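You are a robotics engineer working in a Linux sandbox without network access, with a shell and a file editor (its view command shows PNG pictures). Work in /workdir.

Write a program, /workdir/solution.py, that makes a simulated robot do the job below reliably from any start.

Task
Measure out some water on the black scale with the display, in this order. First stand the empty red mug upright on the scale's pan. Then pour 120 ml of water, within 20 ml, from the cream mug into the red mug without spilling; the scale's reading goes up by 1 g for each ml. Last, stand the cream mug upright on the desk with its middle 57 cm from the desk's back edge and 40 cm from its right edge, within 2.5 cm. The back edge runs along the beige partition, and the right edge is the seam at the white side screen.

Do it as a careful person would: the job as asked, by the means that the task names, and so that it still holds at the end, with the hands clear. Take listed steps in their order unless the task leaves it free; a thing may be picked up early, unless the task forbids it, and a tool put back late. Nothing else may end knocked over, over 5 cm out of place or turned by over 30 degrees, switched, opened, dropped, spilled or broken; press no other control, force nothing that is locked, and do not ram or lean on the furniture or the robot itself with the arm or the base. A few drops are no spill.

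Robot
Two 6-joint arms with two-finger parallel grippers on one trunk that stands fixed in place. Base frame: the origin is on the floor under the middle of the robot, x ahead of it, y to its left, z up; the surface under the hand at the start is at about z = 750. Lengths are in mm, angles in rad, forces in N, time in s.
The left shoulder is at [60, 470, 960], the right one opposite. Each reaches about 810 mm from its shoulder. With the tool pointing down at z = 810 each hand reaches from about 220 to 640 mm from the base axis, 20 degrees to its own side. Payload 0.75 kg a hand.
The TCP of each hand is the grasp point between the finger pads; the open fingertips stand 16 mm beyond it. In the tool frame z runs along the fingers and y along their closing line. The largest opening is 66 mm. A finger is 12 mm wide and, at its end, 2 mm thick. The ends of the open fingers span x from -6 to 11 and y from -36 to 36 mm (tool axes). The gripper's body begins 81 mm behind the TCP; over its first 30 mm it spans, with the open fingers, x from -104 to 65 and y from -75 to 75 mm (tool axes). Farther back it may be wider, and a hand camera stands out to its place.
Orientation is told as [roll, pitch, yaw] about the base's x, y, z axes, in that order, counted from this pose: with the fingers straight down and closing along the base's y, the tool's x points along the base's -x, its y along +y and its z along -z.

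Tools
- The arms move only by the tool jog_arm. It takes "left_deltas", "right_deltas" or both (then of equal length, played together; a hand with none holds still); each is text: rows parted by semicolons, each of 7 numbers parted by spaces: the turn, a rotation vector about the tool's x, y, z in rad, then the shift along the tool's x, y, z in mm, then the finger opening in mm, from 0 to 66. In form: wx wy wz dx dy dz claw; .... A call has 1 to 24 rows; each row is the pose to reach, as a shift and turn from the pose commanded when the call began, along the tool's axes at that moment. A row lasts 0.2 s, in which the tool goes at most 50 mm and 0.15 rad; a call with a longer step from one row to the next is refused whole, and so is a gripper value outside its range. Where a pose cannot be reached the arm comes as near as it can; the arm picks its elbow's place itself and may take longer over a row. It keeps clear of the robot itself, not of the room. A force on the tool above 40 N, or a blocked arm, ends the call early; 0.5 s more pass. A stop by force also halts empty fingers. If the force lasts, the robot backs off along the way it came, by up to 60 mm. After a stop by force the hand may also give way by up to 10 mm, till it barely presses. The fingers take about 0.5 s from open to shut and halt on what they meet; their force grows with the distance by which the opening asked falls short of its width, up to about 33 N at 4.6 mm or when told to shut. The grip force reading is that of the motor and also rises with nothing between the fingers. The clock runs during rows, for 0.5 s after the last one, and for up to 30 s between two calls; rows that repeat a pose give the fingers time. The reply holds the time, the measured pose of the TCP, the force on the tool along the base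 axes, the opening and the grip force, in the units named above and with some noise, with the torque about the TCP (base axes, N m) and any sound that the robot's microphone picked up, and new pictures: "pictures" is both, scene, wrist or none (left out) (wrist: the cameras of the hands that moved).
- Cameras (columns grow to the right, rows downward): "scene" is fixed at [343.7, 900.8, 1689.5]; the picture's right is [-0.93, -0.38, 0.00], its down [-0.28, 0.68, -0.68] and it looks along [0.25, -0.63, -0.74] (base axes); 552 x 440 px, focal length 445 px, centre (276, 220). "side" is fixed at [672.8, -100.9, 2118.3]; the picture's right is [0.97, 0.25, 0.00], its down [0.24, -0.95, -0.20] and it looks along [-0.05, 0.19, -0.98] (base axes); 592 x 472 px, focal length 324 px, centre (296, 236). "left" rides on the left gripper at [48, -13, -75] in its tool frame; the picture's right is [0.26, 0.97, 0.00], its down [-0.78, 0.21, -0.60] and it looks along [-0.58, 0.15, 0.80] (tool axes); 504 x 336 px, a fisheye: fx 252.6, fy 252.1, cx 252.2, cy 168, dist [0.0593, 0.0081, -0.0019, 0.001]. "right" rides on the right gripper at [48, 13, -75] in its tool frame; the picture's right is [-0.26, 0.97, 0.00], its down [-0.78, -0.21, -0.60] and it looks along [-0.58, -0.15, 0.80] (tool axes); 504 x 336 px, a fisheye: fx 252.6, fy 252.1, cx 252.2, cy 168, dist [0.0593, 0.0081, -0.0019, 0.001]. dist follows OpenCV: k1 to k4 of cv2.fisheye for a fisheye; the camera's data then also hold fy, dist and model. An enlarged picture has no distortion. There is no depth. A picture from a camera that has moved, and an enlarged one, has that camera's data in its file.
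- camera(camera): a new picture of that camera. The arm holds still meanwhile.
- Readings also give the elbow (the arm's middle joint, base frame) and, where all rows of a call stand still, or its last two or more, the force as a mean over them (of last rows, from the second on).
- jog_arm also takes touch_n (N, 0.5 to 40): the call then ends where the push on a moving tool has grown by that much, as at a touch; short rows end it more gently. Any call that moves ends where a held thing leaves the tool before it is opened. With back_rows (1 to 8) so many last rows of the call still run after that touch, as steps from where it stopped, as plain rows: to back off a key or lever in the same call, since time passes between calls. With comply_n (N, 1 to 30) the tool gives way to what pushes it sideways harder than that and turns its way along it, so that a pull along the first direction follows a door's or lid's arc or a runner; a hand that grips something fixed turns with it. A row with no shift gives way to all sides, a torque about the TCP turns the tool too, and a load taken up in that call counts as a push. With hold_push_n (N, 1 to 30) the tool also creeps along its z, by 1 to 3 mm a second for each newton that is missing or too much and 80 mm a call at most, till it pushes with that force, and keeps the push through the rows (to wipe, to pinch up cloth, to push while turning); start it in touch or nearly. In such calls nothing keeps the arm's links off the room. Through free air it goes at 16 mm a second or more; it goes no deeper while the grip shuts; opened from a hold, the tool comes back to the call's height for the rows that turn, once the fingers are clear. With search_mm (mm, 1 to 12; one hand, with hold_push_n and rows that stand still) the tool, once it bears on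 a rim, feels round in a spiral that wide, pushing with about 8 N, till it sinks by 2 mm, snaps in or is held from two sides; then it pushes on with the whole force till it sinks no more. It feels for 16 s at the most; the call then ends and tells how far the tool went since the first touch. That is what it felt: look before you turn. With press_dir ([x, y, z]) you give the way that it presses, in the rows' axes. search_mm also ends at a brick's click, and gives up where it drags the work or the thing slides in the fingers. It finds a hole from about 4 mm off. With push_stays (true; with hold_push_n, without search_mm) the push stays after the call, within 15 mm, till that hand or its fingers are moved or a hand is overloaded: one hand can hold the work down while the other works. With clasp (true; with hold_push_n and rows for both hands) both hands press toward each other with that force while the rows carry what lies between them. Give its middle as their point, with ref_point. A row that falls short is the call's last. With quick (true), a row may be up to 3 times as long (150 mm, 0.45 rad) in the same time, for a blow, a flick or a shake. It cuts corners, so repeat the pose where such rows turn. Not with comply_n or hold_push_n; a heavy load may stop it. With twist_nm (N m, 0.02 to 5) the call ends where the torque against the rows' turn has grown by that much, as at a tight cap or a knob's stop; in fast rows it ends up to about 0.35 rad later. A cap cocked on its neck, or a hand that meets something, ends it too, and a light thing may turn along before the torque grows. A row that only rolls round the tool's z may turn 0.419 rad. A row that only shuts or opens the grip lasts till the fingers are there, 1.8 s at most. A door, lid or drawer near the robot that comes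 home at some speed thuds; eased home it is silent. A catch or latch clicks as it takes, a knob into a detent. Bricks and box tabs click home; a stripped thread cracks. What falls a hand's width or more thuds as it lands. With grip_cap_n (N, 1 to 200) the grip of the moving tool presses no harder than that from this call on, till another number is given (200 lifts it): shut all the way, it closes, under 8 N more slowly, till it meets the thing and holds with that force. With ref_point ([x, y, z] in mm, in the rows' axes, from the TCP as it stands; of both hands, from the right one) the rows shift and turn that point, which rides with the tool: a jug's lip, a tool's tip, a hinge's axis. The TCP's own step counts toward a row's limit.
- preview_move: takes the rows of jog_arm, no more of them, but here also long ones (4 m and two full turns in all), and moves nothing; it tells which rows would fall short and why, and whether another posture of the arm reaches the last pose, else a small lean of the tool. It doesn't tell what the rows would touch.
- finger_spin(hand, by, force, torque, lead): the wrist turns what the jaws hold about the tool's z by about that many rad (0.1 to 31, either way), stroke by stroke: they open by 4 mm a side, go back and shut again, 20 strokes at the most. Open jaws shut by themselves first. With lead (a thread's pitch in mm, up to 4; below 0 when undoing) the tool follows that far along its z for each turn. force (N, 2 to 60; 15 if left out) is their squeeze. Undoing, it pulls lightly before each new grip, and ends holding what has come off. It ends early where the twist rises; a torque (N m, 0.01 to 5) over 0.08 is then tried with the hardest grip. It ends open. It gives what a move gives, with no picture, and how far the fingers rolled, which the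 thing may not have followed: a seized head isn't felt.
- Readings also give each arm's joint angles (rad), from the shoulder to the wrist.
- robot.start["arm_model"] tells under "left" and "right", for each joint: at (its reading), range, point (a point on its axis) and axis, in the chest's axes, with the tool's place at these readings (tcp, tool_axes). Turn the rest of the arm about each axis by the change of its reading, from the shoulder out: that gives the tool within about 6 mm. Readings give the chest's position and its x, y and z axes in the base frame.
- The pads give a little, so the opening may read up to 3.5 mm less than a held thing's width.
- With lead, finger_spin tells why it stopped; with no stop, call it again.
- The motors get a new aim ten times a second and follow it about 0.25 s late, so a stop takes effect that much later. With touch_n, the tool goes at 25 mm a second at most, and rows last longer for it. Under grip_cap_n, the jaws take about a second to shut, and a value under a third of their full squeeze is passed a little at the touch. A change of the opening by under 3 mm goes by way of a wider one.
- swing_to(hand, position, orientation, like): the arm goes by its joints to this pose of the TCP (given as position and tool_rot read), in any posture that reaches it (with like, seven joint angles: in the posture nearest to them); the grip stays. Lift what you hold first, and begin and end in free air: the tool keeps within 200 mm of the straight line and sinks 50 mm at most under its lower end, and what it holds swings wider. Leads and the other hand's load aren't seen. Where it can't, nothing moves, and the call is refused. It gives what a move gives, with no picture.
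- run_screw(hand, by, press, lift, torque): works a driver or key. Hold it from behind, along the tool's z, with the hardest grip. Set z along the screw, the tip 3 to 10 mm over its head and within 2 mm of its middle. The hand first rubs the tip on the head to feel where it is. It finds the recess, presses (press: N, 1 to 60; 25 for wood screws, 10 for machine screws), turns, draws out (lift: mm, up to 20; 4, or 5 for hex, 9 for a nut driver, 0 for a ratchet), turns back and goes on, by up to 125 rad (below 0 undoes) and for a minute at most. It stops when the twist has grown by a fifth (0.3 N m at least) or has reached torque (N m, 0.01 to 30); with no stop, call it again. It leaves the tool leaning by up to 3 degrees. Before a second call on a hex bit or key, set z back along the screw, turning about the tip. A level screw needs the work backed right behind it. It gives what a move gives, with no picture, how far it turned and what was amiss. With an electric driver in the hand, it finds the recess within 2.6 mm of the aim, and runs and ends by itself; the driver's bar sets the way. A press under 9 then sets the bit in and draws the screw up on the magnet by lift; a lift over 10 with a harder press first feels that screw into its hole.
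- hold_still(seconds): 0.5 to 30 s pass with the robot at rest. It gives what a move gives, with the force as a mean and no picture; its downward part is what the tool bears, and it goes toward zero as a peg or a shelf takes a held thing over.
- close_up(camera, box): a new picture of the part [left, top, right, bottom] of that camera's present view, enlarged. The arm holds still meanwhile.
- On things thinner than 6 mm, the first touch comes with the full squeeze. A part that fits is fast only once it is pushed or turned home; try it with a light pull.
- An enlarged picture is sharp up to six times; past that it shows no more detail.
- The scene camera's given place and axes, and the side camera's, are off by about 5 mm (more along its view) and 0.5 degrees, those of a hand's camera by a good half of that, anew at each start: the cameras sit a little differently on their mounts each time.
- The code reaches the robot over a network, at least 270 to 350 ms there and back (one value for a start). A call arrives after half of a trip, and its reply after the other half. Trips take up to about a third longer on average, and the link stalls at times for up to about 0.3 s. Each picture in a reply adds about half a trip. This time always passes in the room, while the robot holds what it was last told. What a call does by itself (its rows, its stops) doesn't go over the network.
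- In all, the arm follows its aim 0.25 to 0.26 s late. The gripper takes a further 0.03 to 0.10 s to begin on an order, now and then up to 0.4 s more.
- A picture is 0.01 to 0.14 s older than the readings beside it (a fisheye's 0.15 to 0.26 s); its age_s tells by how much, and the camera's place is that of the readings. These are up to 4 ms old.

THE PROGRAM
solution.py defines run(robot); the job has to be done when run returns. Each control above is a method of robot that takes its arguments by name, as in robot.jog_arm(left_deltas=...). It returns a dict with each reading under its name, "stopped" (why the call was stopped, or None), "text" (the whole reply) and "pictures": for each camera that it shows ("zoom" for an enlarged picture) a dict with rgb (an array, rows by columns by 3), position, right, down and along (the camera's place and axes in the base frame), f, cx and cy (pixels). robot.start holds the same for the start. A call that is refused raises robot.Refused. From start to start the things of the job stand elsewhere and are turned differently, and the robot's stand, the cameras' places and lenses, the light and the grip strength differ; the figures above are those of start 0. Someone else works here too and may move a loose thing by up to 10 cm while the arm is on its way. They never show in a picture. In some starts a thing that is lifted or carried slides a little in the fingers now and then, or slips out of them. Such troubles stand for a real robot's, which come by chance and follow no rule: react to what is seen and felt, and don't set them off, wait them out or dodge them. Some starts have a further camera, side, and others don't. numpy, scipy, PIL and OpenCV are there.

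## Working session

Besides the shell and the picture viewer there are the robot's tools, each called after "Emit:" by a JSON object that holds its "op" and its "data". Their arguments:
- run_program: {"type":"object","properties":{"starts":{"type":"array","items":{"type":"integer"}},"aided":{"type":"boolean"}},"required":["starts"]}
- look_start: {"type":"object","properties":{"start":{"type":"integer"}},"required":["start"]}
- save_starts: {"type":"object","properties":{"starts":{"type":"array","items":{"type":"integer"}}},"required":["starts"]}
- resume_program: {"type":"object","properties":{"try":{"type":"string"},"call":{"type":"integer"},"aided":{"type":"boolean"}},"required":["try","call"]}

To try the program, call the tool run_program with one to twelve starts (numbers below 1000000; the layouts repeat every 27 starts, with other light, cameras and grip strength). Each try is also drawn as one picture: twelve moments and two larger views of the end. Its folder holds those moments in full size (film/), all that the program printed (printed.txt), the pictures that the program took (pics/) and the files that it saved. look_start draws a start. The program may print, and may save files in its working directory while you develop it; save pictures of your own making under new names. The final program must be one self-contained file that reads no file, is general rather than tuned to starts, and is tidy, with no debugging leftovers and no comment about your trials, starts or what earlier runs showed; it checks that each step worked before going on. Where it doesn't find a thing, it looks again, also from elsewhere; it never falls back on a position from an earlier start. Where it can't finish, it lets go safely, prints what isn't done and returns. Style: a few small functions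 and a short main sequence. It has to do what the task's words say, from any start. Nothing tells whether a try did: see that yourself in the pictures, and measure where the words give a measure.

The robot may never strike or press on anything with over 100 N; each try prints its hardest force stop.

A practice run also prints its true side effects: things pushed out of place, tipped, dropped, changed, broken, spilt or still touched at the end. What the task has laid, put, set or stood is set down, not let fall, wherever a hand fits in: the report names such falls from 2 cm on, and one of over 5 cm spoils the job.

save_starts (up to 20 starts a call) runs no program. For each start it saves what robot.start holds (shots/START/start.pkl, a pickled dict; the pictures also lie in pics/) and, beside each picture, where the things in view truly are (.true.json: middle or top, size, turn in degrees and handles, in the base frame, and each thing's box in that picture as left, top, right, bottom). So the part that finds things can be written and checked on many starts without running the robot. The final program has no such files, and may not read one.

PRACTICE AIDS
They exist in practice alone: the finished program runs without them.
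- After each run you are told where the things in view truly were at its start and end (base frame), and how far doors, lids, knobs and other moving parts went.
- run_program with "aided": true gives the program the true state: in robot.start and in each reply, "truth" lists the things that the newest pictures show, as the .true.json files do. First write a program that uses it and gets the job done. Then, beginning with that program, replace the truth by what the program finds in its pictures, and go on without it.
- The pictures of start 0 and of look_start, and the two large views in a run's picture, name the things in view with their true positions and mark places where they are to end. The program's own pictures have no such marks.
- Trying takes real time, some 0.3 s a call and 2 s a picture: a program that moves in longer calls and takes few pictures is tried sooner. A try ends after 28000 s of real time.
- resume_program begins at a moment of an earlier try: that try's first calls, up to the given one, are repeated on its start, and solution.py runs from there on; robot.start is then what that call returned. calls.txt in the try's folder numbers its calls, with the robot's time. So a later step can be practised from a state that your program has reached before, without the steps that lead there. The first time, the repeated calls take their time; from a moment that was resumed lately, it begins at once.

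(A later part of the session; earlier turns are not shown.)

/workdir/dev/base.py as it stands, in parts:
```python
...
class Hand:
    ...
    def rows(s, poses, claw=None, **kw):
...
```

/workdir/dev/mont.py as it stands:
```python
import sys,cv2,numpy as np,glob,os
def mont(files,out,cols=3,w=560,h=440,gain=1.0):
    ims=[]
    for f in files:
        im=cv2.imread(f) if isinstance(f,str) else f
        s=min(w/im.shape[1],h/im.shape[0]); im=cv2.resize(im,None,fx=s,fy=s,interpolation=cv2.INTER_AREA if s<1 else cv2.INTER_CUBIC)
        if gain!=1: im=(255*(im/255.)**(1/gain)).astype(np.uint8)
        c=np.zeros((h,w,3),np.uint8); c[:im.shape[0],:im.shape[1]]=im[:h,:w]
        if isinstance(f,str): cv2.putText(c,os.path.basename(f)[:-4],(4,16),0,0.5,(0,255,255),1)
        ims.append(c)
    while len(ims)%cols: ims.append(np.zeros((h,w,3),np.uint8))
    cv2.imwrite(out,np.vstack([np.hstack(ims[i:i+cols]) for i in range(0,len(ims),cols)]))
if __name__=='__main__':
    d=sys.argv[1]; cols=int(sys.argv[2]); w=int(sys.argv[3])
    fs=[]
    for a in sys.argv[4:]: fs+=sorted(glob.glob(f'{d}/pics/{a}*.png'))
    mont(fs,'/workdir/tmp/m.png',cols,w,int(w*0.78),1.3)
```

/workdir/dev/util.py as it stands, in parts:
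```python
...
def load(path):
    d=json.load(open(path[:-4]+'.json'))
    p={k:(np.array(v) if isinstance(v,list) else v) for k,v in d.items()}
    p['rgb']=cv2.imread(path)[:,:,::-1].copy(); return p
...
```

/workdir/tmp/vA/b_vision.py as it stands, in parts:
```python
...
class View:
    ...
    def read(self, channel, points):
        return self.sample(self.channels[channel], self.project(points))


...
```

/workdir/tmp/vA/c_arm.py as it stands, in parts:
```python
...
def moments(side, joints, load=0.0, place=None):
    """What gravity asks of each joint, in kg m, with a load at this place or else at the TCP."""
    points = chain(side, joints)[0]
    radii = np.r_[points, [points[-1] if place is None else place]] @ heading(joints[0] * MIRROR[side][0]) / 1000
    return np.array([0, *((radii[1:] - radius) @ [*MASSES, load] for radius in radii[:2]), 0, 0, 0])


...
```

Emit:
{"op": "run_program", "data": {"starts": [1055,1080,1062,1035], "aided": true}}

```text
start 1055: the program ran to its end; ended at 575 s after 326 calls; force stops 5, the hardest at 40 N; side effects: spilled 6 ml or g; something was spilt; picture: runs/060_start1055/film.png
truly, at the start (base frame, mm): mug middle [382.0, 31.0, 797.0], turned 73.0 degrees; post scale pan top [612.0, 53.0, 768.0], turned -135.0 degrees; mug middle [513.0, -187.0, 797.0], turned -135.0 degrees; spare desk top [757.0, -35.0, 750.0], turned -135.0 degrees; usb stick middle [297.0, -113.0, 754.0], turned -95.0 degrees; eraser middle [366.0, -210.0, 756.0], turned -135.0 degrees; post scale tare button middle [499.0, 88.0, 769.0], slid to -0.0 (shut 0.0, open 2.0)
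truly, at the end (base frame, mm): mug middle [596.0, 83.0, 815.0], turned 89.0 degrees; post scale pan top [612.0, 53.0, 768.0], turned -135.0 degrees; mug middle [480.0, -60.0, 797.0], turned -108.0 degrees; spare desk top [757.0, -35.0, 750.0], turned -135.0 degrees; front left aerial middle [379.0, -656.0, 799.0], turned to 63.7 degrees (shut 0.0, open 75.0); router power plug middle [298.0, -689.0, 777.0], turned -144.0 degrees; sticky note middle [287.0, -760.0, 814.0], turned -133.0 degrees; left aerial middle [382.0, -755.0, 835.0], turned to -11.8 degrees (shut 0.0, open -75.0); network plug middle [216.0, -740.0, 779.0], turned -144.0 degrees; front right aerial middle [158.0, -789.0, 820.0], turned to -16.2 degrees (shut 0.0, open -75.0); wi-fi button middle [238.0, -796.0, 814.0], slid to -0.0 (shut 0.0, open 2.0); eraser middle [366.0, -210.0, 756.0], turned -135.0 degrees; rear left aerial middle [414.0, -777.0, 824.0], turned to -0.4 degrees (shut 0.0, open 75.0)
truly, parts that move: post scale tare button slides from 0 (shut) to 2 (open) mm: -0 at the start, -0 to -0 on the way, -0 at the end; front left aerial turns from 0 (shut) to 75 (open) degrees: 63.7 at the start, 63.7 to 63.7 on the way, 63.7 at the end; router power button slides from 0 (shut) to 2 (open) mm: -0 at the start, -0 to -0 on the way, -0 at the end; left aerial turns from 0 (shut) to -75 (open) degrees: -11.8 at the start, -11.8 to -11.8 on the way, -11.8 at the end; wi-fi button slides from 0 (shut) to 2 (open) mm: -0 at the start, -0 to -0 on the way, -0 at the end; front right aerial turns from 0 (shut) to -75 (open) degrees: -16.2 at the start, -16.2 to -16.2 on the way, -16.2 at the end; rear left aerial turns from 0 (shut) to 75 (open) degrees: -0.4 at the start, -0.4 to -0.4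 on the way, -0.4 at the end; pairing button slides from 0 (shut) to 2 (open) mm: -0 at the start, -0 to -0 on the way, -0 at the end
   STOP/SOUND 185 stopped in row 14 (left hand): the force on the tool passed its limit at 40 N (the readings are from after the stop); the commanded pose is now the measured one None
   STOP/SOUND 189 stopped in row 3 (left hand): the force on the tool passed its limit at 40 N (the readings are from after the stop); the commanded pose is now the measured one None
Trying again, since the left arm did not get there (stopped in row 3 (left hand): the force on the tool passed its limit at 40 N (the readings are from after the stop); the commanded pose is now the measured one).
   STOP/SOUND 192 stopped in row 3 (left hand): the force on the tool passed its limit at 40 N (the readings are from after the stop); the commanded pose is now the measured one None
Trying again, since the left arm did not get there (stopped in row 3 (left hand): the force on the tool passed its limit at 40 N (the readings are from after the stop); the commanded pose is now the measured one).
   STOP/SOUND 198 stopped in row 3 (left hand): the force on the tool passed its limit at 40 N (the readings are from after the stop); the commanded pose is now the measured one None
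Trying again, since the left arm did not get there (stopped in row 3 (left hand): the force on the tool passed its limit at 40 N (the readings are from after the stop); the commanded pose is now the measured one).
   STOP/SOUND 204 stopped in row 3 (left hand): the force on the tool passed its limit at 40 N (the readings are from after the stop); the commanded pose is now the measured one None
Trying again, since the left arm did not get there (stopped in row 3 (left hand): the force on the tool passed its limit at 40 N (the readings are from after the stop); the commanded pose is now the measured one).
Done: standing the red mug on the scale.
Done: pouring 120 ml (123 ml weighed).
Done: standing the cream mug on its mark.

start 1080: the program ran to its end; ended at 458 s after 258 calls; force stops 0; side effects: none; picture: runs/060_start1080/film.png
truly, at the start (base frame, mm): mug middle [470.0, 107.0, 797.0], turned -16.0 degrees; post scale pan top [672.0, 134.0, 768.0], turned -135.0 degrees; mug middle [545.0, -117.0, 797.0], turned -135.0 degrees; spare desk top [827.0, 36.0, 750.0], turned -135.0 degrees; usb stick middle [368.0, -42.0, 754.0], turned -95.0 degrees; eraser middle [426.0, -129.0, 756.0], turned -135.0 degrees; post scale tare button middle [559.0, 169.0, 769.0], slid to -0.0 (shut 0.0, open 2.0)
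truly, at the end (base frame, mm): mug middle [675.0, 150.0, 815.0], turned 34.0 degrees; post scale pan top [672.0, 134.0, 768.0], turned -135.0 degrees; mug middle [558.0, 5.0, 797.0], turned -61.0 degrees; spare desk top [827.0, 36.0, 750.0], turned -135.0 degrees; front right aerial middle [229.0, -719.0, 820.0], turned to -16.2 degrees (shut 0.0, open -75.0); router power plug middle [368.0, -618.0, 777.0], turned -144.0 degrees; sticky note middle [358.0, -689.0, 814.0], turned -133.0 degrees; network plug middle [287.0, -669.0, 779.0], turned -144.0 degrees; front left aerial middle [450.0, -585.0, 799.0], turned to 63.7 degrees (shut 0.0, open 75.0); pairing button middle [286.0, -742.0, 814.0], slid to -0.0 (shut 0.0, open 2.0); left aerial middle [452.0, -684.0, 835.0], turned to -11.8 degrees (shut 0.0, open -75.0); rear left aerial middle [485.0, -706.0, 824.0], turned to -0.4 degrees (shut 0.0, open 75.0); right aerial middle [262.0, -811.0, 824.0], turned to -5.1 degrees (shut 0.0, open -75.0); wireless router middle [374.0, -746.0, 782.0], turned -144.0 degrees
truly, parts that move: post scale tare button slides from 0 (shut) to 2 (open) mm: -0 at the start, -0 to -0 on the way, -0 at the end; front right aerial turns from 0 (shut) to -75 (open) degrees: -16.2 at the start, -16.2 to -16.2 on the way, -16.2 at the end; front left aerial turns from 0 (shut) to 75 (open) degrees: 63.7 at the start, 63.7 to 63.7 on the way, 63.7 at the end; left aerial turns from 0 (shut) to -75 (open) degrees: -11.8 at the start, -11.8 to -11.8 on the way, -11.8 at the end; rear left aerial turns from 0 (shut) to 75 (open) degrees: -0.4 at the start, -0.4 to -0.4 on the way, -0.4 at the end; right aerial turns from 0 (shut) to -75 (open) degrees: -5.1 at the start, -5.1 to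 -5.1 on the way, -5.1 at the end; pairing button slides from 0 (shut) to 2 (open) mm: -0 at the start, -0 to -0 on the way, -0 at the end
Done: standing the red mug on the scale.
Done: pouring 120 ml (121 ml weighed).
Done: standing the cream mug on its mark.

start 1062: the program ran to its end; ended at 527 s after 298 calls; force stops 0; side effects: none; picture: runs/060_start1062/film.png
truly, at the start (base frame, mm): mug middle [377.0, -2.0, 797.0], turned 163.0 degrees; post scale pan top [600.0, 64.0, 768.0], turned -135.0 degrees; mug middle [431.0, -127.0, 797.0], turned -135.0 degrees; spare desk top [757.0, -35.0, 750.0], turned -135.0 degrees; post scale tare button middle [488.0, 99.0, 769.0], slid to -0.0 (shut 0.0, open 2.0); usb stick middle [297.0, -113.0, 754.0], turned -95.0 degrees; eraser middle [354.0, -199.0, 756.0], turned -135.0 degrees; post scale middle [588.0, 77.0, 759.0], turned -135.0 degrees
truly, at the end (base frame, mm): mug middle [575.0, 76.0, 815.0], turned 177.0 degrees; post scale pan top [600.0, 64.0, 768.0], turned -135.0 degrees; mug middle [489.0, -63.0, 797.0], turned -56.0 degrees; spare desk top [757.0, -35.0, 750.0], turned -135.0 degrees; front left aerial middle [379.0, -656.0, 799.0], turned to 63.7 degrees (shut 0.0, open 75.0); router power plug middle [298.0, -689.0, 777.0], turned -144.0 degrees; sticky note middle [287.0, -760.0, 814.0], turned -133.0 degrees; left aerial middle [382.0, -755.0, 835.0], turned to -11.8 degrees (shut 0.0, open -75.0); network plug middle [216.0, -740.0, 779.0], turned -144.0 degrees; wi-fi button middle [238.0, -796.0, 814.0], slid to -0.0 (shut 0.0, open 2.0); front right aerial middle [158.0, -789.0, 820.0], turned to -16.2 degrees (shut 0.0, open -75.0); rear left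 aerial middle [414.0, -777.0, 824.0], turned to -0.4 degrees (shut 0.0, open 75.0); pairing button middle [216.0, -813.0, 814.0], slid to -0.0 (shut 0.0, open 2.0); eraser middle [354.0, -199.0, 756.0], turned -135.0 degrees
truly, parts that move: post scale tare button slides from 0 (shut) to 2 (open) mm: -0 at the start, -0 to -0 on the way, -0 at the end; front left aerial turns from 0 (shut) to 75 (open) degrees: 63.7 at the start, 63.7 to 63.7 on the way, 63.7 at the end; router power button slides from 0 (shut) to 2 (open) mm: -0 at the start, -0 to -0 on the way, -0 at the end; left aerial turns from 0 (shut) to -75 (open) degrees: -11.8 at the start, -11.8 to -11.8 on the way, -11.8 at the end; wi-fi button slides from 0 (shut) to 2 (open) mm: -0 at the start, -0 to -0 on the way, -0 at the end; front right aerial turns from 0 (shut) to -75 (open) degrees: -16.2 at the start, -16.2 to -16.2 on the way, -16.2 at the end; rear left aerial turns from 0 (shut) to 75 (open) degrees: -0.4 at the start, -0.4 to -0.4 on the way, -0.4 at the end; pairing button slides from 0 (shut) to 2 (open) mm: -0 at the start, -0 to -0 on the way, -0 at the end
Trying again, since the cream mug is sliding out of the fingers.
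   STOP/SOUND 174 stopped in row 1 (left hand): the held thing left the tool; the commanded pose is now the measured one None
Trying again, since the left arm did not get there (stopped in row 1 (left hand): the held thing left the tool; the commanded pose is now the measured one).
Done: standing the red mug on the scale.
Done: pouring 120 ml (117 ml weighed).
Done: standing the cream mug on its mark.

start 1035: the program ran to its end; ended at 440 s after 252 calls; force stops 0; side effects: none; picture: runs/060_start1035/film.png
truly, at the start (base frame, mm): mug middle [377.0, -2.0, 797.0], turned 163.0 degrees; post scale pan top [600.0, 64.0, 768.0], turned -135.0 degrees; mug middle [431.0, -127.0, 797.0], turned -135.0 degrees; spare desk top [757.0, -35.0, 750.0], turned -135.0 degrees; usb stick middle [297.0, -113.0, 754.0], turned -95.0 degrees; eraser middle [354.0, -199.0, 756.0], turned -135.0 degrees; post scale tare button middle [488.0, 99.0, 769.0], slid to -0.0 (shut 0.0, open 2.0)
truly, at the end (base frame, mm): mug middle [576.0, 79.0, 815.0], turned -178.0 degrees; post scale pan top [600.0, 64.0, 768.0], turned -135.0 degrees; mug middle [486.0, -61.0, 797.0], turned -89.0 degrees; spare desk top [757.0, -35.0, 750.0], turned -135.0 degrees; front left aerial middle [379.0, -656.0, 799.0], turned to 63.7 degrees (shut 0.0, open 75.0); router power plug middle [298.0, -689.0, 777.0], turned -144.0 degrees; sticky note middle [287.0, -760.0, 814.0], turned -133.0 degrees; left aerial middle [382.0, -755.0, 835.0], turned to -11.8 degrees (shut 0.0, open -75.0); network plug middle [216.0, -740.0, 779.0], turned -144.0 degrees; wi-fi button middle [238.0, -796.0, 814.0], slid to -0.0 (shut 0.0, open 2.0); front right aerial middle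 [158.0, -789.0, 820.0], turned to -16.2 degrees (shut 0.0, open -75.0); rear left aerial middle [414.0, -777.0, 824.0], turned to -0.4 degrees (shut 0.0, open 75.0); pairing button middle [216.0, -813.0, 814.0], slid to -0.0 (shut 0.0, open 2.0); eraser middle [354.0, -199.0, 756.0], turned -135.0 degrees
truly, parts that move: post scale tare button slides from 0 (shut) to 2 (open) mm: -0 at the start, -0 to -0 on the way, -0 at the end; front left aerial turns from 0 (shut) to 75 (open) degrees: 63.7 at the start, 63.7 to 63.7 on the way, 63.7 at the end; left aerial turns from 0 (shut) to -75 (open) degrees: -11.8 at the start, -11.8 to -11.8 on the way, -11.8 at the end; wi-fi button slides from 0 (shut) to 2 (open) mm: -0 at the start, -0 to -0 on the way, -0 at the end; front right aerial turns from 0 (shut) to -75 (open) degrees: -16.2 at the start, -16.2 to -16.2 on the way, -16.2 at the end; rear left aerial turns from 0 (shut) to 75 (open) degrees: -0.4 at the start, -0.4 to -0.4 on the way, -0.4 at the end; pairing button slides from 0 (shut) to 2 (open) mm: -0 at the start, -0 to -0 on the way, -0 at the end
Done: standing the red mug on the scale.
Done: pouring 120 ml (127 ml weighed).
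Done: standing the cream mug on its mark.
```

```bash
cd /workdir; awk -F'[][]' '{n=$2+0} n>=150 && n<=225' runs/060_start1055/trace.txt | cut -c1-300; sed -n 165,215p runs/060_start1055/calls.txt | cut -c1-80 | awk '{printf "%s:%s:%s ", $1,$2,$4}'
```

```text
[151 t=  266] look sc si ri | scale scrisi [ 6 -4  0]| red mug sisc [ 5 -3  0] h1| cream mug scrisi [ 5 -5  0] h1 | play r [-0.1  0.1  0.  -0.1  0.1  0.2]
[151 t=  266] relay True inf
[160 t=  288] look sc si le | scale scsi [ 6 -4 -1]| red mug sisc [ 5 -3  0] h1| cream mug lesi [ 5 -5  0] h1 | play l [-0.  -0.  -0.1  0.  -0.2  0. ]
[165 t=  294] look sc si le | scale scsi [ 7 -4 -1]| red mug sisc [ 6 -3  0] h-4| cream mug scsi [ 5 -5  0] h1 | play l [0. 0. 0. 0. 0. 0.]
[165 t=  294] TAKE cream left [346.5 -40.  822.9] lean 45 facing -100 grip-handle -65
[166 t=  297] settle left [346.5 -40.  864.9] [ 0.5 -0.4  1. ] [-0.1  0.   0.1] elbow 1.48 M 0.92
[169 t=  304] lifted [-0.5  1.6 33.1] M 1.24
[173 t=  307] look sc si le | scale si [ 7 -5 -1]| red mug sisc [ 5 -3  0] h1| cream mug scsile [ 9 -6 -3] h20 tilt 8.7/8 hold r36 bite13 lean36 roll2 gap 8.2 raw 9 | play l [-0.2  0.5  0.1  0.4 -0.4  0.1]
[173 t=  307] route [[381, -54, 790], [489, 49, 790], [489, 49, 838]]
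[183 t=  326] look sc si le ri | scale si [ 6 -4 -1]| red mug risisc [ 7 -3  0] h-4| cream mug scsileri [14 -1  1] h32 tilt 14.5/14 hold r37 bite9 lean21 roll-1 gap 5.3 raw 9 | play l [-0.2  0.2 -0.2  1.4 -0.3  0.2] | play r [ 0.1  0.1  0.1  0.2  0.3 -0.1]
[186 t=  336] !!! Mishap the left arm did not get there (stopped in row 14 (left hand): the force on the tool passed its limit at 40 N (the readings are from after the stop); the commanded pose is now the measured one)
[190 t=  348] !!! Mishap the left arm did not get there (stopped in row 3 (left hand): the force on the tool passed its limit at 40 N (the readings are from after the stop); the commanded pose is now the measured one)
[191 t=  350] SET cream mug [445.4   7.1 750. ] handle -87 skew 0
[193 t=  352] !!! Mishap the left arm did not get there (stopped in row 3 (left hand): the force on the tool passed its limit at 40 N (the readings are from after the stop); the commanded pose is now the measured one)
[196 t=  354] look sc si | scale si [ 7 -4 -1]| red mug sisc [ 6 -3  0] h-3| cream mug scsi [14 -8 -5] h29 tilt 26.0/26 hold r39 bite10 lean25 roll-1 gap 5.1 raw 12
[196 t=  354] route [[450, 19, 777], [428, 7, 777], [428, 7, 770]]
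[199 t=  361] !!! Mishap the left arm did not get there (stopped in row 3 (left hand): the force on the tool passed its limit at 40 N (the readings are from after the stop); the commanded pose is now the measured one)
[202 t=  362] look sc si | scale si [ 7 -4 -1]| red mug sisc [ 6 -3  0] h-3| cream mug sc [ 15 -11  -6] h32 tilt 21.8/23 hold r39 bite6 lean21 roll0 gap 5.1 raw 8
[202 t=  362] route [[452, 23, 781], [428, 7, 781], [428, 7, 770]]
[205 t=  368] !!! Mishap the left arm did not get there (stopped in row 3 (left hand): the force on the tool passed its limit at 40 N (the readings are from after the stop); the commanded pose is now the measured one)
[208 t=  370] look sc si | scale si [ 7 -4 -1]| red mug sisc [ 6 -3  0] h-3| cream mug sc [15 -7 -3] h32 tilt 19.1/20 hold r38 bite10 lean21 roll3 gap 5.1 raw 11
[208 t=  370] route [[451, 33, 781], [451, 30, 781], [451, 30, 770]]
[209 t=  374] SET cream mug [451.3  29.6 750. ] handle -85 skew 0
[210 t=  377] settle left [415.   19.4 847.5] [-1.4  1.1 -1.9] [0.2 0.5 0.1] elbow 1.3 M 1.26
[219 t=  395] look sc si | scale scsi [ 7 -4 -1]| red mug sisc [ 6 -3  0] h-3| cream mug scsi [ 5 -4  0] h1
[222 t=  399] display left (0, np.float32(0.0))
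[223 t=  399] display scene (300, np.float32(0.9412584))
165:294.4:camera 166:297.4:jog_arm 167:300.1:jog_arm 168:301.9:jog_arm 169:304.3:jog_arm 170:304.7:close_up 171:305.2:close_up 172:306.7:hold_still 173:307.0:camera 174:310.2:jog_arm 175:315.1:jog_arm 176:317.5:jog_arm 177:322.2:jog_arm 178:322.5:close_up 179:323.0:close_up 180:324.6:hold_still 181:324.9:camera 182:326.4:hold_still 183:326.7:camera 184:331.4:jog_arm 185:334.9:jog_arm 186:335.9:swing_to 187:340.4:jog_arm 188:345.8:jog_arm 189:347.1:jog_arm 190:348.2:swing_to 191:349.8:jog_arm 192:351.2:jog_arm 193:352.2:swing_to 194:353.9:jog_arm 195:354.2:close_up 196:354.7:close_up 197:358.2:jog_arm 198:359.6:jog_arm 199:360.6:swing_to 200:362.3:jog_arm 201:362.6:close_up 202:363.1:close_up 203:365.9:jog_arm 204:367.2:jog_arm 205:368.3:swing_to 206:369.9:jog_arm 207:370.3:close_up 208:370.8:close_up 209:374.4:jog_arm 210:376.6:jog_arm 211:378.8:jog_arm 212:380.6:jog_arm 213:382.5:jog_arm 214:385.1:jog_arm 215:386.9:jog_arm 
```

```bash
cd /workdir; awk -F'[][]' '{n=$2+0} n>=140 && n<=230' runs/060_start1062/trace.txt | cut -c1-300
```

```text
[147 t=  267] look sc si le | scale scsi [ 6 -1 -1]| red mug sisc [ 3 -2  1] h3| cream mug lesi [ 5 -4  0] h4 | play l [ 0.   0.   0.  -0.1 -0.   0. ]
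[152 t=  273] look sc si le | scale sisc [ 6 -1 -1]| red mug sisc [ 3 -2  1] h3| cream mug sisc [ 4 -4  0] h4 | play l [0. 0. 0. 0. 0. 0.]
[152 t=  273] TAKE cream left [345.3 -39.1 822.8] lean 45 facing -100 grip-handle -65
[153 t=  276] settle left [345.3 -39.1 864.8] [-0.2 -0.2  0.2] [-0.1  0.1 -0.1] elbow 1.49 M 0.92
[156 t=  283] lifted [-0.3  1.7 31.8] M 1.23
[160 t=  286] look sc si le | scale sisc [ 5 -1 -1]| red mug sisc [ 3 -2  1] h3| cream mug scsile [ 8 -6 -2] h16 tilt 10.1/10 hold r35 bite11 lean35 roll3 gap 7.0 raw 8 | play l [ 0.   0.4 -0.1  0.3 -0.   0.3]
[160 t=  286] route [[374, -53, 772], [445, 30, 772], [445, 30, 772]]
[169 t=  303] look sc si le ri | scale sc [ 4 -2 -1]| red mug risisc [ 3 -2  1] h3| cream mug scsileri [ 9  0 -1] h16 tilt 4.9/5 hold r39 bite-12 lean38 roll-4 gap 3.7 raw -13 | play l [-0.2  0.2 -0.   0.5 -0.2  0.3] | play r [-0.  -0.   0.  -0.   0.1  0. ]
[169 t=  303] !!! Mishap the cream mug is sliding out of the fingers
[172 t=  313] route [[442, 28, 772], [383, -36, 772], [383, -36, 770]]
[175 t=  317] !!! Mishap the left arm did not get there (stopped in row 1 (left hand): the held thing left the tool; the commanded pose is now the measured one)
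[184 t=  334] look sc si | scale scsi [ 6 -1 -1]| red mug sisc [ 3 -2  1] h3| cream mug scsi [ 5 -2  0] h3
[187 t=  339] display left (0, np.float32(0.0))
[188 t=  339] display scene (300, np.float32(0.9376407))
[191 t=  343] display left (0, np.float32(0.0))
[192 t=  343] display scene (300, np.float32(0.93630236))
[192 t=  343] WEIGH 300
[199 t=  357] look sc si le | scale sisc [ 6 -1 -1]| red mug lesisc [ 3 -2  1] h3| cream mug lesi [ 5 -3  0] h3 | play l [-0.   0.   0.  -0.1  0.   0.1]
[204 t=  363] look sc si le | scale scsi [ 6 -1 -1]| red mug sisc [ 3 -2  1] h3| cream mug sisc [ 5 -2  0] h3 | play l [0. 0. 0. 0. 0. 0.]
[204 t=  363] TAKE cream left [378.1   4.4 823. ] lean 45 facing -98 grip-handle -105
[205 t=  367] settle left [378.1   4.4 865. ] [ 0.6 -0.3 -0.2] [-0.1  0.2  0.1] elbow 1.56 M 0.89
[208 t=  378] lifted [-2.   1.9 32.3] M 1.19
[212 t=  380] look sc si le | scale sisc [ 5 -1 -1]| red mug sisc [ 3 -2  1] h3| cream mug scsile [ 7 -2 -2] h9 tilt 6.3/7 hold r36 bite13 lean40 roll6 gap 9.2 raw 12 | play l [-0.   0.3 -0.   0.8 -0.   0.3]
[212 t=  380] route [[405, 3, 772], [445, 30, 772], [445, 30, 772]]
[221 t=  397] look sc si le ri | scale sc [ 4 -2 -1]| red mug lesisc [ 3 -2  1] h3| cream mug scsileri [7 1 0] h9 tilt 3.6/4 hold r37 bite13 lean37 roll3 gap 9.2 raw 11 | play l [-0.   0.1  0.  -0.3  0.2  0.1] | play r [ 0.  -0.   0.  -0.   0.1 -0. ]
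[223 t=  406] settle left [555.6  15.6 965.5] [ 0.8  2.3 -1.3] [ 0.6 -0.2  0. ] elbow 1.26 M 1.36
[229 t=  410] look sc si le ri | scale risc [ 5 -2 -1]| red mug sirisc [3 0 1] h-2| cream mug scsileri [6 1 0] h9 tilt 29.9/31 hold r36 bite11 lean38 roll5 gap 8.5 raw 12 | play l [-0.  -0.  -0.1 -0.4 -0.  -0.1] | play r [-0.  -0.  -0.  -0.   0.1  0.1]
[230 t=  415] settle left [564.   16.4 966.2] [ 0.5 -0.8  1.6] [ 0.  -0.3 -0. ] elbow 1.22 M 1.38
```

```bash
cd /workdir; ls runs/060_start1055; cat dev/rec.py; sed -n 60,90p dev/trace.py; ls dev
```

```text
calls.txt
film
film.png
log.pkl
pics
printed.txt
solution.py
trace.txt


# ---- development only: records the replies
import pickle as _pickle, zlib as _zlib
np.set_printoptions(precision=1, suppress=True, linewidth=220)
class Recorder:
    def __init__(self, robot, drop_side=False):
        self.robot, self.Refused, self.log = robot, robot.Refused, []
        self.start = dict(robot.start)
        if drop_side: self.start['pictures'] = {k: v for k, v in robot.start['pictures'].items() if k != 'side'}
        self.log.append(('start', {}, self.start)); self.truth = {}; self.t = 0
    def __getattr__(self, name):
        def call(**kw):
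            try: r = getattr(self.robot, name)(**kw)
            except self.Refused as e:
                self.log.append((name, kw, str(e))); print('   REFUSED', name, e); raise
            self.log.append((name, kw, r)); self.t = r.get('t', self.t)
            if r.get('stopped') or r.get('sound'): print('   STOP/SOUND', len(self.log) - 1, r.get('stopped'), r.get('sound'))
            return r
        return call
    def save(self):
        _pickle.dump(self.log, open('log.pkl', 'wb'))
    except Exception:
        T(_tb.format_exc()); print(_tb.format_exc()[-600:])
    finally:
        j = _J['job']; T('END poured', j.poured, 'mark', j.sight.mark())
        robot.save()
DROP_SIDE = False
_wrap(Job, 'tip', lambda s, r, *a: T('reached', round(s.reached, 1)))
_wrap(Job, 'lift', lambda s, r, m, p, R: T('lifted', m.holder.pose()[0] - p, 'M', round(moments(m.holder.side, m.holder.joints, m.mass)[1], 2)))
base.py
bias.py
bites.py
cal.py
cal2.py
cal3.py
cal4.py
cal5.py
cal6.py
cases.py
cmdq.py
cmp_mark.py
dbg.py
drop.py
dumpheld.py
e1.py
e2.py
e3.py
e4.py
e5.py
e6.py
e7.py
e8.py
e9.py
ev_mark.py
evh.py
evheld.py
exp_bite.py
exp_handle.py
exp_hide.py
exp_lean.py
exp_slip.py
fit.py
fit2.py
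ft.py
heldset.py
holds.py
ls.py
mk.sh
mont.py
moved.py
o1.py
o2.py
ortho.py
p.py
p1.py
park.py
park2.py
pix.py
pours.py
rec.py
replay.py
rl.py
rp.py
sagz.py
seam.py
showheld.py
spots.py
spots2.py
sum.py
t1.py
t10.py
t11.py
t12.py
t13.py
t14.py
t15.py
t16.py
t2.py
t3.py
t4.py
t5.py
t6.py
t7.py
t8.py
t9.py
tq.py
trace.py
trk.py
util.py
zs.py
```

```bash
cd /workdir/dev; cat > jl.py <<'EOF'
import sys,pickle,numpy as np
sys.path.insert(0,'/workdir')
np.set_printoptions(precision=2,suppress=True,linewidth=220)
src=''.join(open(f'/workdir/src/{n}.py').read() for n in('a_head','b_vision','c_arm')); exec(src)
run,a,b=sys.argv[1],int(sys.argv[2]),int(sys.argv[3]); side=sys.argv[4] if len(sys.argv)>4 else 'left'
L=pickle.load(open(f'/workdir/runs/{run}/log.pkl','rb'))
for i in range(a,b):
    n,kw,r=L[i]
    if not isinstance(r,dict): print(i,n,r); continue
    if side+'_joint angles' not in r or n in('camera','close_up'): continue
    q=np.delete(r[side+'_joint angles'],2); rows=kw.get(side+'_deltas','')
    last=np.array(rows.split(';')[-1].split(),float) if rows else ''
    print(i,n[:4],rows.count(';')+1,np.array(r[side+'_position']).round(),'q',q,'F',np.array(r[side+'_ft_force']).round(),'gap',r[side+'_opening'],'M %.2f'%moments(side,q,0.55)[1],last,(r['stopped'] or '')[:20])
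EOF
python jl.py 060_start1055 166 217; python - <<'EOF'
import glob,os
from mont import mont
d='/workdir/runs/060_start1055/'; C=[l.split() for l in open(d+'calls.txt')]
P=[p for p in sorted(glob.glob(d+'pics/*.png')) if not os.path.basename(p).startswith('000')]
idx=[int(c[0]) for c in C if c[3] in('camera','close_up')]
sel=[P[idx.index(k)] for k in (170,173,178,181,183,195,201,207)]
mont(sel,'/workdir/tmp/m.png',4,400,290,1.3)
EOF
```

```text
166 jog_ 6 [352. -39. 877.] q [ 0.85  0.63  1.48  1.03  0.72 -1.58] F [-3.  3. -3.] gap 35.5 M 1.24 [-0.01 -0.    0.   12.74  2.47 12.75 36.  ] 
167 jog_ 9 [354. -41. 840.] q [ 0.86  0.7   1.49  1.13  0.67 -1.72] F [ 5. -6.  2.] gap 35.4 M 1.25 [-0.    0.   -0.   31.38  1.04 28.7  36.  ] 
168 jog_ 4 [355. -41. 841.] q [ 0.85  0.7   1.49  1.13  0.67 -1.71] F [ 2. -3.  1.] gap 10.9 M 1.25 [0. 0. 0. 0. 0. 0. 0.] 
169 jog_ 8 [351. -37. 866.] q [ 0.85  0.65  1.48  1.03  0.72 -1.58] F [-6.  5. -7.] gap 8.2 M 1.24 [ -0.    -0.01   0.01 -32.84   0.21 -28.95   0.  ] 
172 hold 1 [352. -38. 867.] q [ 0.85  0.65  1.48  1.03  0.72 -1.58] F [-3.  4. -7.] gap 8.2 M 1.24  
174 jog_ 6 [351. -38. 887.] q [ 0.86  0.61  1.47  0.98  0.75 -1.52] F [ 2. -3. -6.] gap 8.2 M 1.24 [  0.01   0.    -0.   -13.22  -0.99 -12.94   0.  ] 
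175 jog_ 20 [467.  25. 880.] q [ 0.86  0.61  1.41 -0.18  0.53  0.34] F [  9. -12.  -5.] gap 5.3 M 1.27 [ -0.7    0.17  -0.81  59.28 106.27 -55.82   0.  ] 
176 jog_ 8 [469.  25. 929.] q [ 0.85  0.54  1.35 -0.14  0.65  0.28] F [ 4. -6. -4.] gap 5.3 M 1.26 [  0.    -0.     0.01 -28.28  -0.39 -39.4    0.  ] 
177 jog_ 1 [469.  25. 929.] q [ 0.85  0.54  1.35 -0.14  0.65  0.28] F [ 3. -4. -5.] gap 5.3 M 1.26  
180 hold 1 [469.  25. 929.] q [ 0.85  0.54  1.35 -0.13  0.65  0.28] F [ 3. -4. -5.] gap 5.3 M 1.26  
182 hold 1 [469.  25. 929.] q [ 0.85  0.54  1.35 -0.13  0.65  0.28] F [ 3. -4. -4.] gap 5.3 M 1.26  
184 jog_ 11 [472.  20. 928.] q [ 0.88  0.75  0.9  -0.16  1.18  0.53] F [ 13. -16.  -1.] gap 5.3 M 1.36 [-0.14  0.25 -0.25 -4.42 -0.12  2.59  0.  ] 
185 jog_ 17 [568.   7. 968.] q [0.64 0.91 0.59 0.41 1.04 0.25] F [11. -8.  0.] gap 5.1 M 1.48 [   0.53   -0.15   -0.2  -109.9    23.97  -13.29    0.  ] stopped in row 14 (l
186 swin 1 [567.   8. 970.] q [0.64 0.91 0.58 0.41 1.06 0.26] F [-24.  17. -12.] gap 5.1 M 1.47  
187 jog_ 1 [567.   8. 970.] q [0.64 0.91 0.58 0.41 1.06 0.26] F [ 2.  0. -5.] gap 5.1 M 1.47  
188 jog_ 23 [449.  18. 973.] q [ 0.64  0.91  0.58  0.71  1.59 -0.58] F [ 8. -6. -3.] gap 5.1 M 1.37 [  0.4    0.48   0.74 109.31 -36.37 -36.13   0.  ] 
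189 jog_ 24 [451.  20. 960.] q [ 0.64  0.91  0.61  0.69  1.57 -0.58] F [-5.  2. -4.] gap 5.1 M 1.37 [-0.79 -0.1  -0.65 15.83 46.15 29.11  0.  ] stopped in row 3 (le
190 swin 1 [451.  21. 961.] q [ 0.64  0.91  0.6   0.68  1.57 -0.57] F [11. -7. -2.] gap 5.1 M 1.37  
191 jog_ 4 [451.  21. 960.] q [ 0.64  0.91  0.6   0.68  1.57 -0.57] F [ 18. -13.  -0.] gap 5.1 M 1.37 [0. 0. 0. 0. 0. 0. 0.] 
192 jog_ 18 [451.  24. 952.] q [ 0.65  0.89  0.65  0.64  1.55 -0.58] F [-30.  23. -10.] gap 5.1 M 1.37 [ -0.47   0.07   0.17  44.64  14.45 104.72   0.  ] stopped in row 3 (le
193 swin 1 [452.  25. 950.] q [ 0.65  0.9   0.65  0.64  1.54 -0.58] F [ 20. -14.  -1.] gap 5.1 M 1.37  
194 jog_ 4 [452.  25. 949.] q [ 0.65  0.9   0.65  0.64  1.54 -0.58] F [ 23. -16.  -1.] gap 5.1 M 1.37 [0. 0. 0. 0. 0. 0. 0.] 
197 jog_ 9 [453.  26. 877.] q [ 0.65  0.93  0.82  0.63  1.38 -0.7 ] F [13. -9. -5.] gap 5.1 M 1.37 [-0.01  0.   -0.01 26.17 36.04 56.13  0.  ] 
198 jog_ 11 [448.  28. 867.] q [ 0.66  0.91  0.88  0.61  1.33 -0.71] F [-26.  21.  -6.] gap 5.1 M 1.36 [ -0.4   -0.02   0.16  11.74 -54.19  40.04   0.  ] stopped in row 3 (le
199 swin 1 [450.  29. 866.] q [ 0.66  0.91  0.88  0.6   1.33 -0.71] F [ 20. -14.  -4.] gap 5.1 M 1.36  
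200 jog_ 4 [449.  30. 865.] q [ 0.66  0.91  0.88  0.6   1.33 -0.71] F [ 17. -13.  -4.] gap 5.1 M 1.36 [0. 0. 0. 0. 0. 0. 0.] 
203 jog_ 6 [451.  30. 886.] q [ 0.66  0.89  0.85  0.59  1.38 -0.68] F [ 9. -6. -5.] gap 5.1 M 1.36 [ -0.01  -0.     0.    -7.41  -8.83 -18.01   0.  ] 
204 jog_ 10 [443.  31. 876.] q [ 0.68  0.87  0.92  0.56  1.33 -0.69] F [-24.  20.  -6.] gap 5.1 M 1.35 [ -0.34   0.01   0.14   6.92 -53.53  38.69   0.  ] stopped in row 3 (le
205 swin 1 [444.  32. 874.] q [ 0.68  0.87  0.91  0.55  1.33 -0.69] F [ 18. -13.  -4.] gap 5.1 M 1.35  
206 jog_ 4 [444.  32. 874.] q [ 0.68  0.87  0.92  0.55  1.33 -0.69] F [ 17. -12.  -4.] gap 5.1 M 1.35 [0. 0. 0. 0. 0. 0. 0.] 
209 jog_ 10 [414.  24. 871.] q [ 0.82  0.65  1.27  0.29  0.94 -0.61] F [ 1. -2. -6.] gap 5.1 M 1.26 [ -0.31  -0.02   0.11   3.62 -27.35  13.18   0.  ] 
210 jog_ 7 [413.  25. 852.] q [ 0.82  0.68  1.3   0.3   0.9  -0.62] F [-8.  7. -9.] gap 5.1 M 1.26 [-0.   -0.    0.    6.44  1.84 16.92  0.  ] 
211 jog_ 7 [415.  23. 842.] q [ 0.82  0.69  1.31  0.31  0.86 -0.64] F [ 2. -2. -7.] gap 5.1 M 1.27 [-0.   -0.    0.    4.1   1.86 12.3   0.  ] 
212 jog_ 5 [416.  23. 842.] q [ 0.82  0.69  1.31  0.31  0.86 -0.64] F [ 11. -12.  -1.] gap 5.0 M 1.27 [ 0.01  0.01 -0.    4.07 -0.45  5.44  0.  ] 
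213 jog_ 4 [415.  23. 842.] q [ 0.82  0.69  1.31  0.31  0.86 -0.64] F [ 10. -11.  -2.] gap 36.0 M 1.27 [ 0.  0.  0.  0.  0.  0. 36.] 
214 jog_ 9 [417.  23. 907.] q [ 0.82  0.61  1.24  0.28  0.99 -0.59] F [ 2. -1. -0.] gap 36.0 M 1.26 [  0.    -0.01   0.   -22.95  -4.54 -57.18  36.  ] 
215 jog_ 4 [417.  23. 907.] q [ 0.82  0.61  1.23  0.28  1.   -0.59] F [-10.  11.  -4.] gap 65.9 M 1.26 [ 0.  0.  0.  0.  0.  0. 66.] 
216 jog_ 9 [ 416.   25. 1032.] q [ 0.81  0.55  0.92  0.24  1.35 -0.5 ] F [-2.  4. -3.] gap 65.9 M 1.24 [  -0.     -0.01    0.01  -46.49   -9.38 -114.95   66.  ] 
```

View /workdir/tmp/m.png

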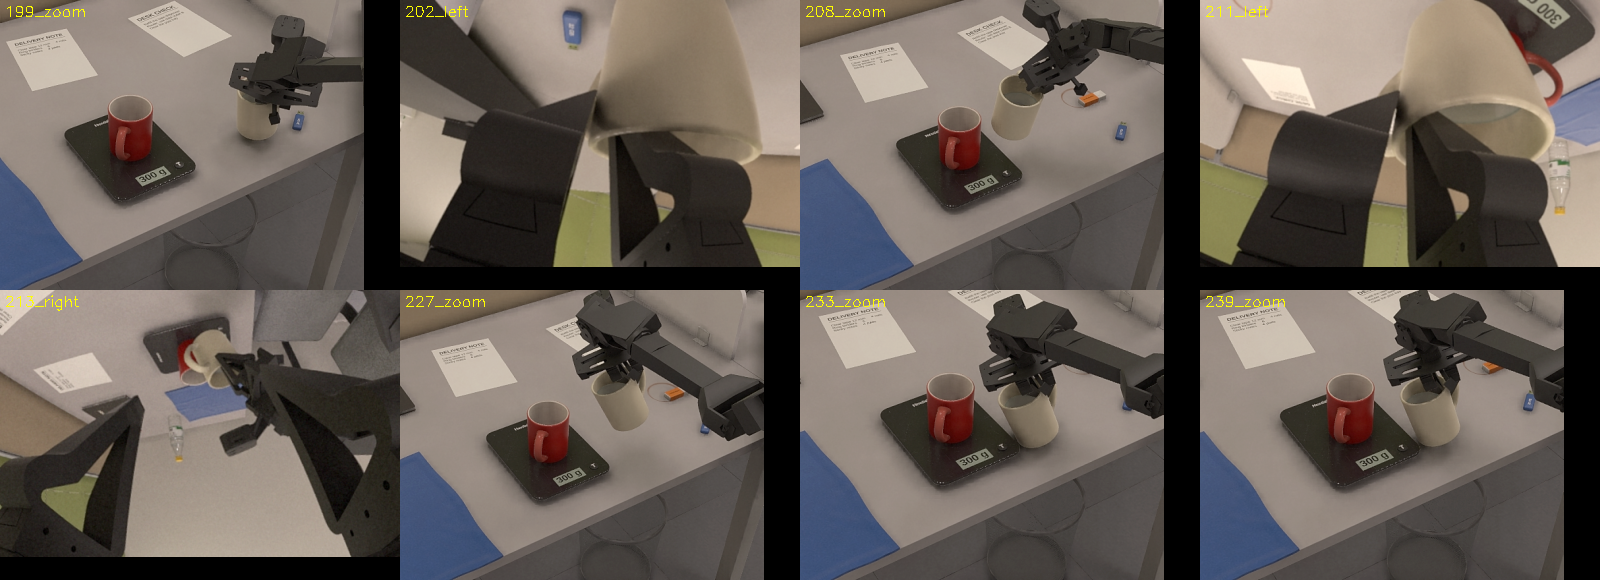

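```bash
cd /workdir; for r in runs/048_* runs/060_* runs/045_*; do echo $r $(grep -A3 "lifted" $r/trace.txt | grep -A1 "cream mug [a-z]* \[.*hold" | grep -o "hold r[0-9]* bite[0-9-]* lean[0-9-]*\|route.*" | tr '\n' ' '); done | cut -c1-420
```

```text
runs/048_start1035 hold r37 bite20 lean-13 route [[453, -109, 787], [388, -30, 787], [388, -30, 785]] hold r37 bite20 lean-10 hold r37 bite11 lean32 route [[373, -46, 787], [445, 35, 787], [445, 35, 787]] hold r37 bite11 lean28
runs/048_start189 hold r35 bite13 lean-19 route [[573, -91, 787], [440, 22, 787], [440, 22, 778]] hold r38 bite15 lean-18 hold r36 bite14 lean37 route [[435, 5, 795], [557, 120, 795], [557, 120, 838]] hold r37 bite13 lean34
runs/048_start191 hold r36 bite20 lean-13 route [[530, -172, 787], [385, -33, 787], [385, -33, 785]] hold r34 bite21 lean-15 hold r38 bite12 lean31 route [[380, -56, 794], [487, 55, 794], [487, 55, 839]] hold r39 bite9 lean25 hold r37 bite13 lean36 route [[375, -57, 794], [496, 51, 794], [496, 51, 839]] hold r38 bite12 lean35
runs/048_start217 hold r34 bite20 lean-25 route [[546, -136, 787], [390, -25, 787], [390, -25, 784]] hold r34 bite19 lean-25 hold r36 bite12 lean42 route [[386, -38, 787], [429, 56, 787], [429, 56, 787]] hold r37 bite12 lean41
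runs/048_start243 hold r34 bite14 lean-33 route [[554, -111, 787], [434, 19, 787], [434, 19, 776]] hold r38 bite15 lean-20 hold r34 bite13 lean43 route [[428, 20, 787], [528, 97, 787], [528, 97, 787]] hold r36 bite9 lean34
runs/048_start90 hold r38 bite20 lean-12 route [[458, -116, 787], [390, -35, 787], [390, -35, 785]] hold r37 bite21 lean-14 hold r35 bite12 lean32 route [[381, -57, 787], [448, 31, 787], [448, 31, 787]] hold r36 bite12 lean31
runs/060_start1035 hold r37 bite20 lean-13 route [[455, -108, 787], [388, -30, 787], [388, -30, 787]] hold r38 bite21 lean-11 hold r36 bite11 lean35 route [[377, -42, 790], [486, 62, 790], [486, 62, 838]] hold r38 bite10 lean27
runs/060_start1055 hold r37 bite19 lean-13 route [[534, -174, 787], [386, -35, 787], [386, -35, 787]] hold r36 bite20 lean-12 hold r36 bite13 lean36 route [[381, -54, 790], [489, 49, 790], [489, 49, 838]] hold r37 bite9 lean21 hold r38 bite12 lean33 route [[449, 5, 790], [489, 50, 790], [489, 50, 838]] hold r39 bite11 lean33
runs/060_start1062 hold r38 bite19 lean-11 route [[449, -114, 787], [385, -35, 787], [385, -35, 787]] hold r39 bite19 lean-10 hold r35 bite11 lean35 route [[374, -53, 772], [445, 30, 772], [445, 30, 772]] hold r39 bite-12 lean38 hold r36 bite13 lean40 route [[405, 3, 772], [445, 30, 772], [445, 30, 772]] hold r37 bite13 lean37
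runs/060_start1080 hold r36 bite15 lean-24 route [[558, -93, 778], [433, 22, 778], [433, 22, 778]] hold r34 bite15 lean-13 hold r37 bite11 lean32 route [[426, 0, 885], [551, 123, 885], [551, 123, 838]] hold r36 bite11 lean32
runs/045_start117 hold r37 bite22 lean-13 route [[451, -118, 787], [412, -18, 787], [412, -18, 787]] hold r38 bite20 lean-13 hold r36 bite20 lean30 route [[404, -20, 805], [480, 60, 805], [480, 60, 838]] hold r37 bite19 lean30
runs/045_start136 hold r37 bite17 lean-8 route [[564, -117, 787], [386, -30, 787], [386, -30, 787]] hold r36 bite18 lean-8 hold r39 bite8 lean33 route [[373, -47, 787], [439, 43, 787], [439, 43, 787]] hold r39 bite6 lean29 hold r38 bite7 lean31 hold r37 bite8 lean31 hold r38 bite8 lean32 route [[363, -52, 787], [439, 43, 787], [439, 43, 787]] hold r38 bite7 lean34
runs/045_start137 hold r31 bite18 lean-11 route [[529, -156, 787], [382, -21, 787], [382, -21, 787]] hold r33 bite18 lean-11 hold r28 bite12 lean43 route [[373, -29, 787], [444, 39, 787], [444, 39, 787]] hold r38 bite10 lean40
runs/045_start178 hold r34 bite22 lean-13 route [[513, -195, 787], [398, -32, 787], [398, -32, 787]] hold r34 bite22 lean-13 hold r28 bite9 lean43 route [[391, -38, 787], [454, 31, 787], [454, 31, 787]] hold r37 bite12 lean38 hold r33 bite13 lean37 route [[386, -39, 805], [495, 49, 805], [495, 49, 838]] hold r36 bite12 lean34
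runs/045_start216 hold r35 bite18 lean-29 route [[552, -101, 787], [435, 19, 787], [435, 19, 787]] hold r36 bite18 lean-29 hold r35 bite12 lean42 route [[432, 13, 787], [527, 95, 787], [527, 95, 787]] hold r35 bite12 lean40
runs/045_start217
runs/045_start225 hold r37 bite22 lean-13 route [[443, -114, 787], [376, -37, 787], [376, -37, 787]] hold r36 bite22 lean-13 hold r33 bite14 lean38 route [[369, -46, 787], [435, 25, 787], [435, 25, 787]] hold r36 bite15 lean36
runs/045_start232 hold r37 bite21 lean-14 route [[512, -198, 787], [389, -31, 787], [389, -31, 787]] hold r38 bite22 lean-14 hold r35 bite11 lean31 route [[380, -49, 805], [491, 54, 805], [491, 54, 838]] hold r36 bite10 lean31
```

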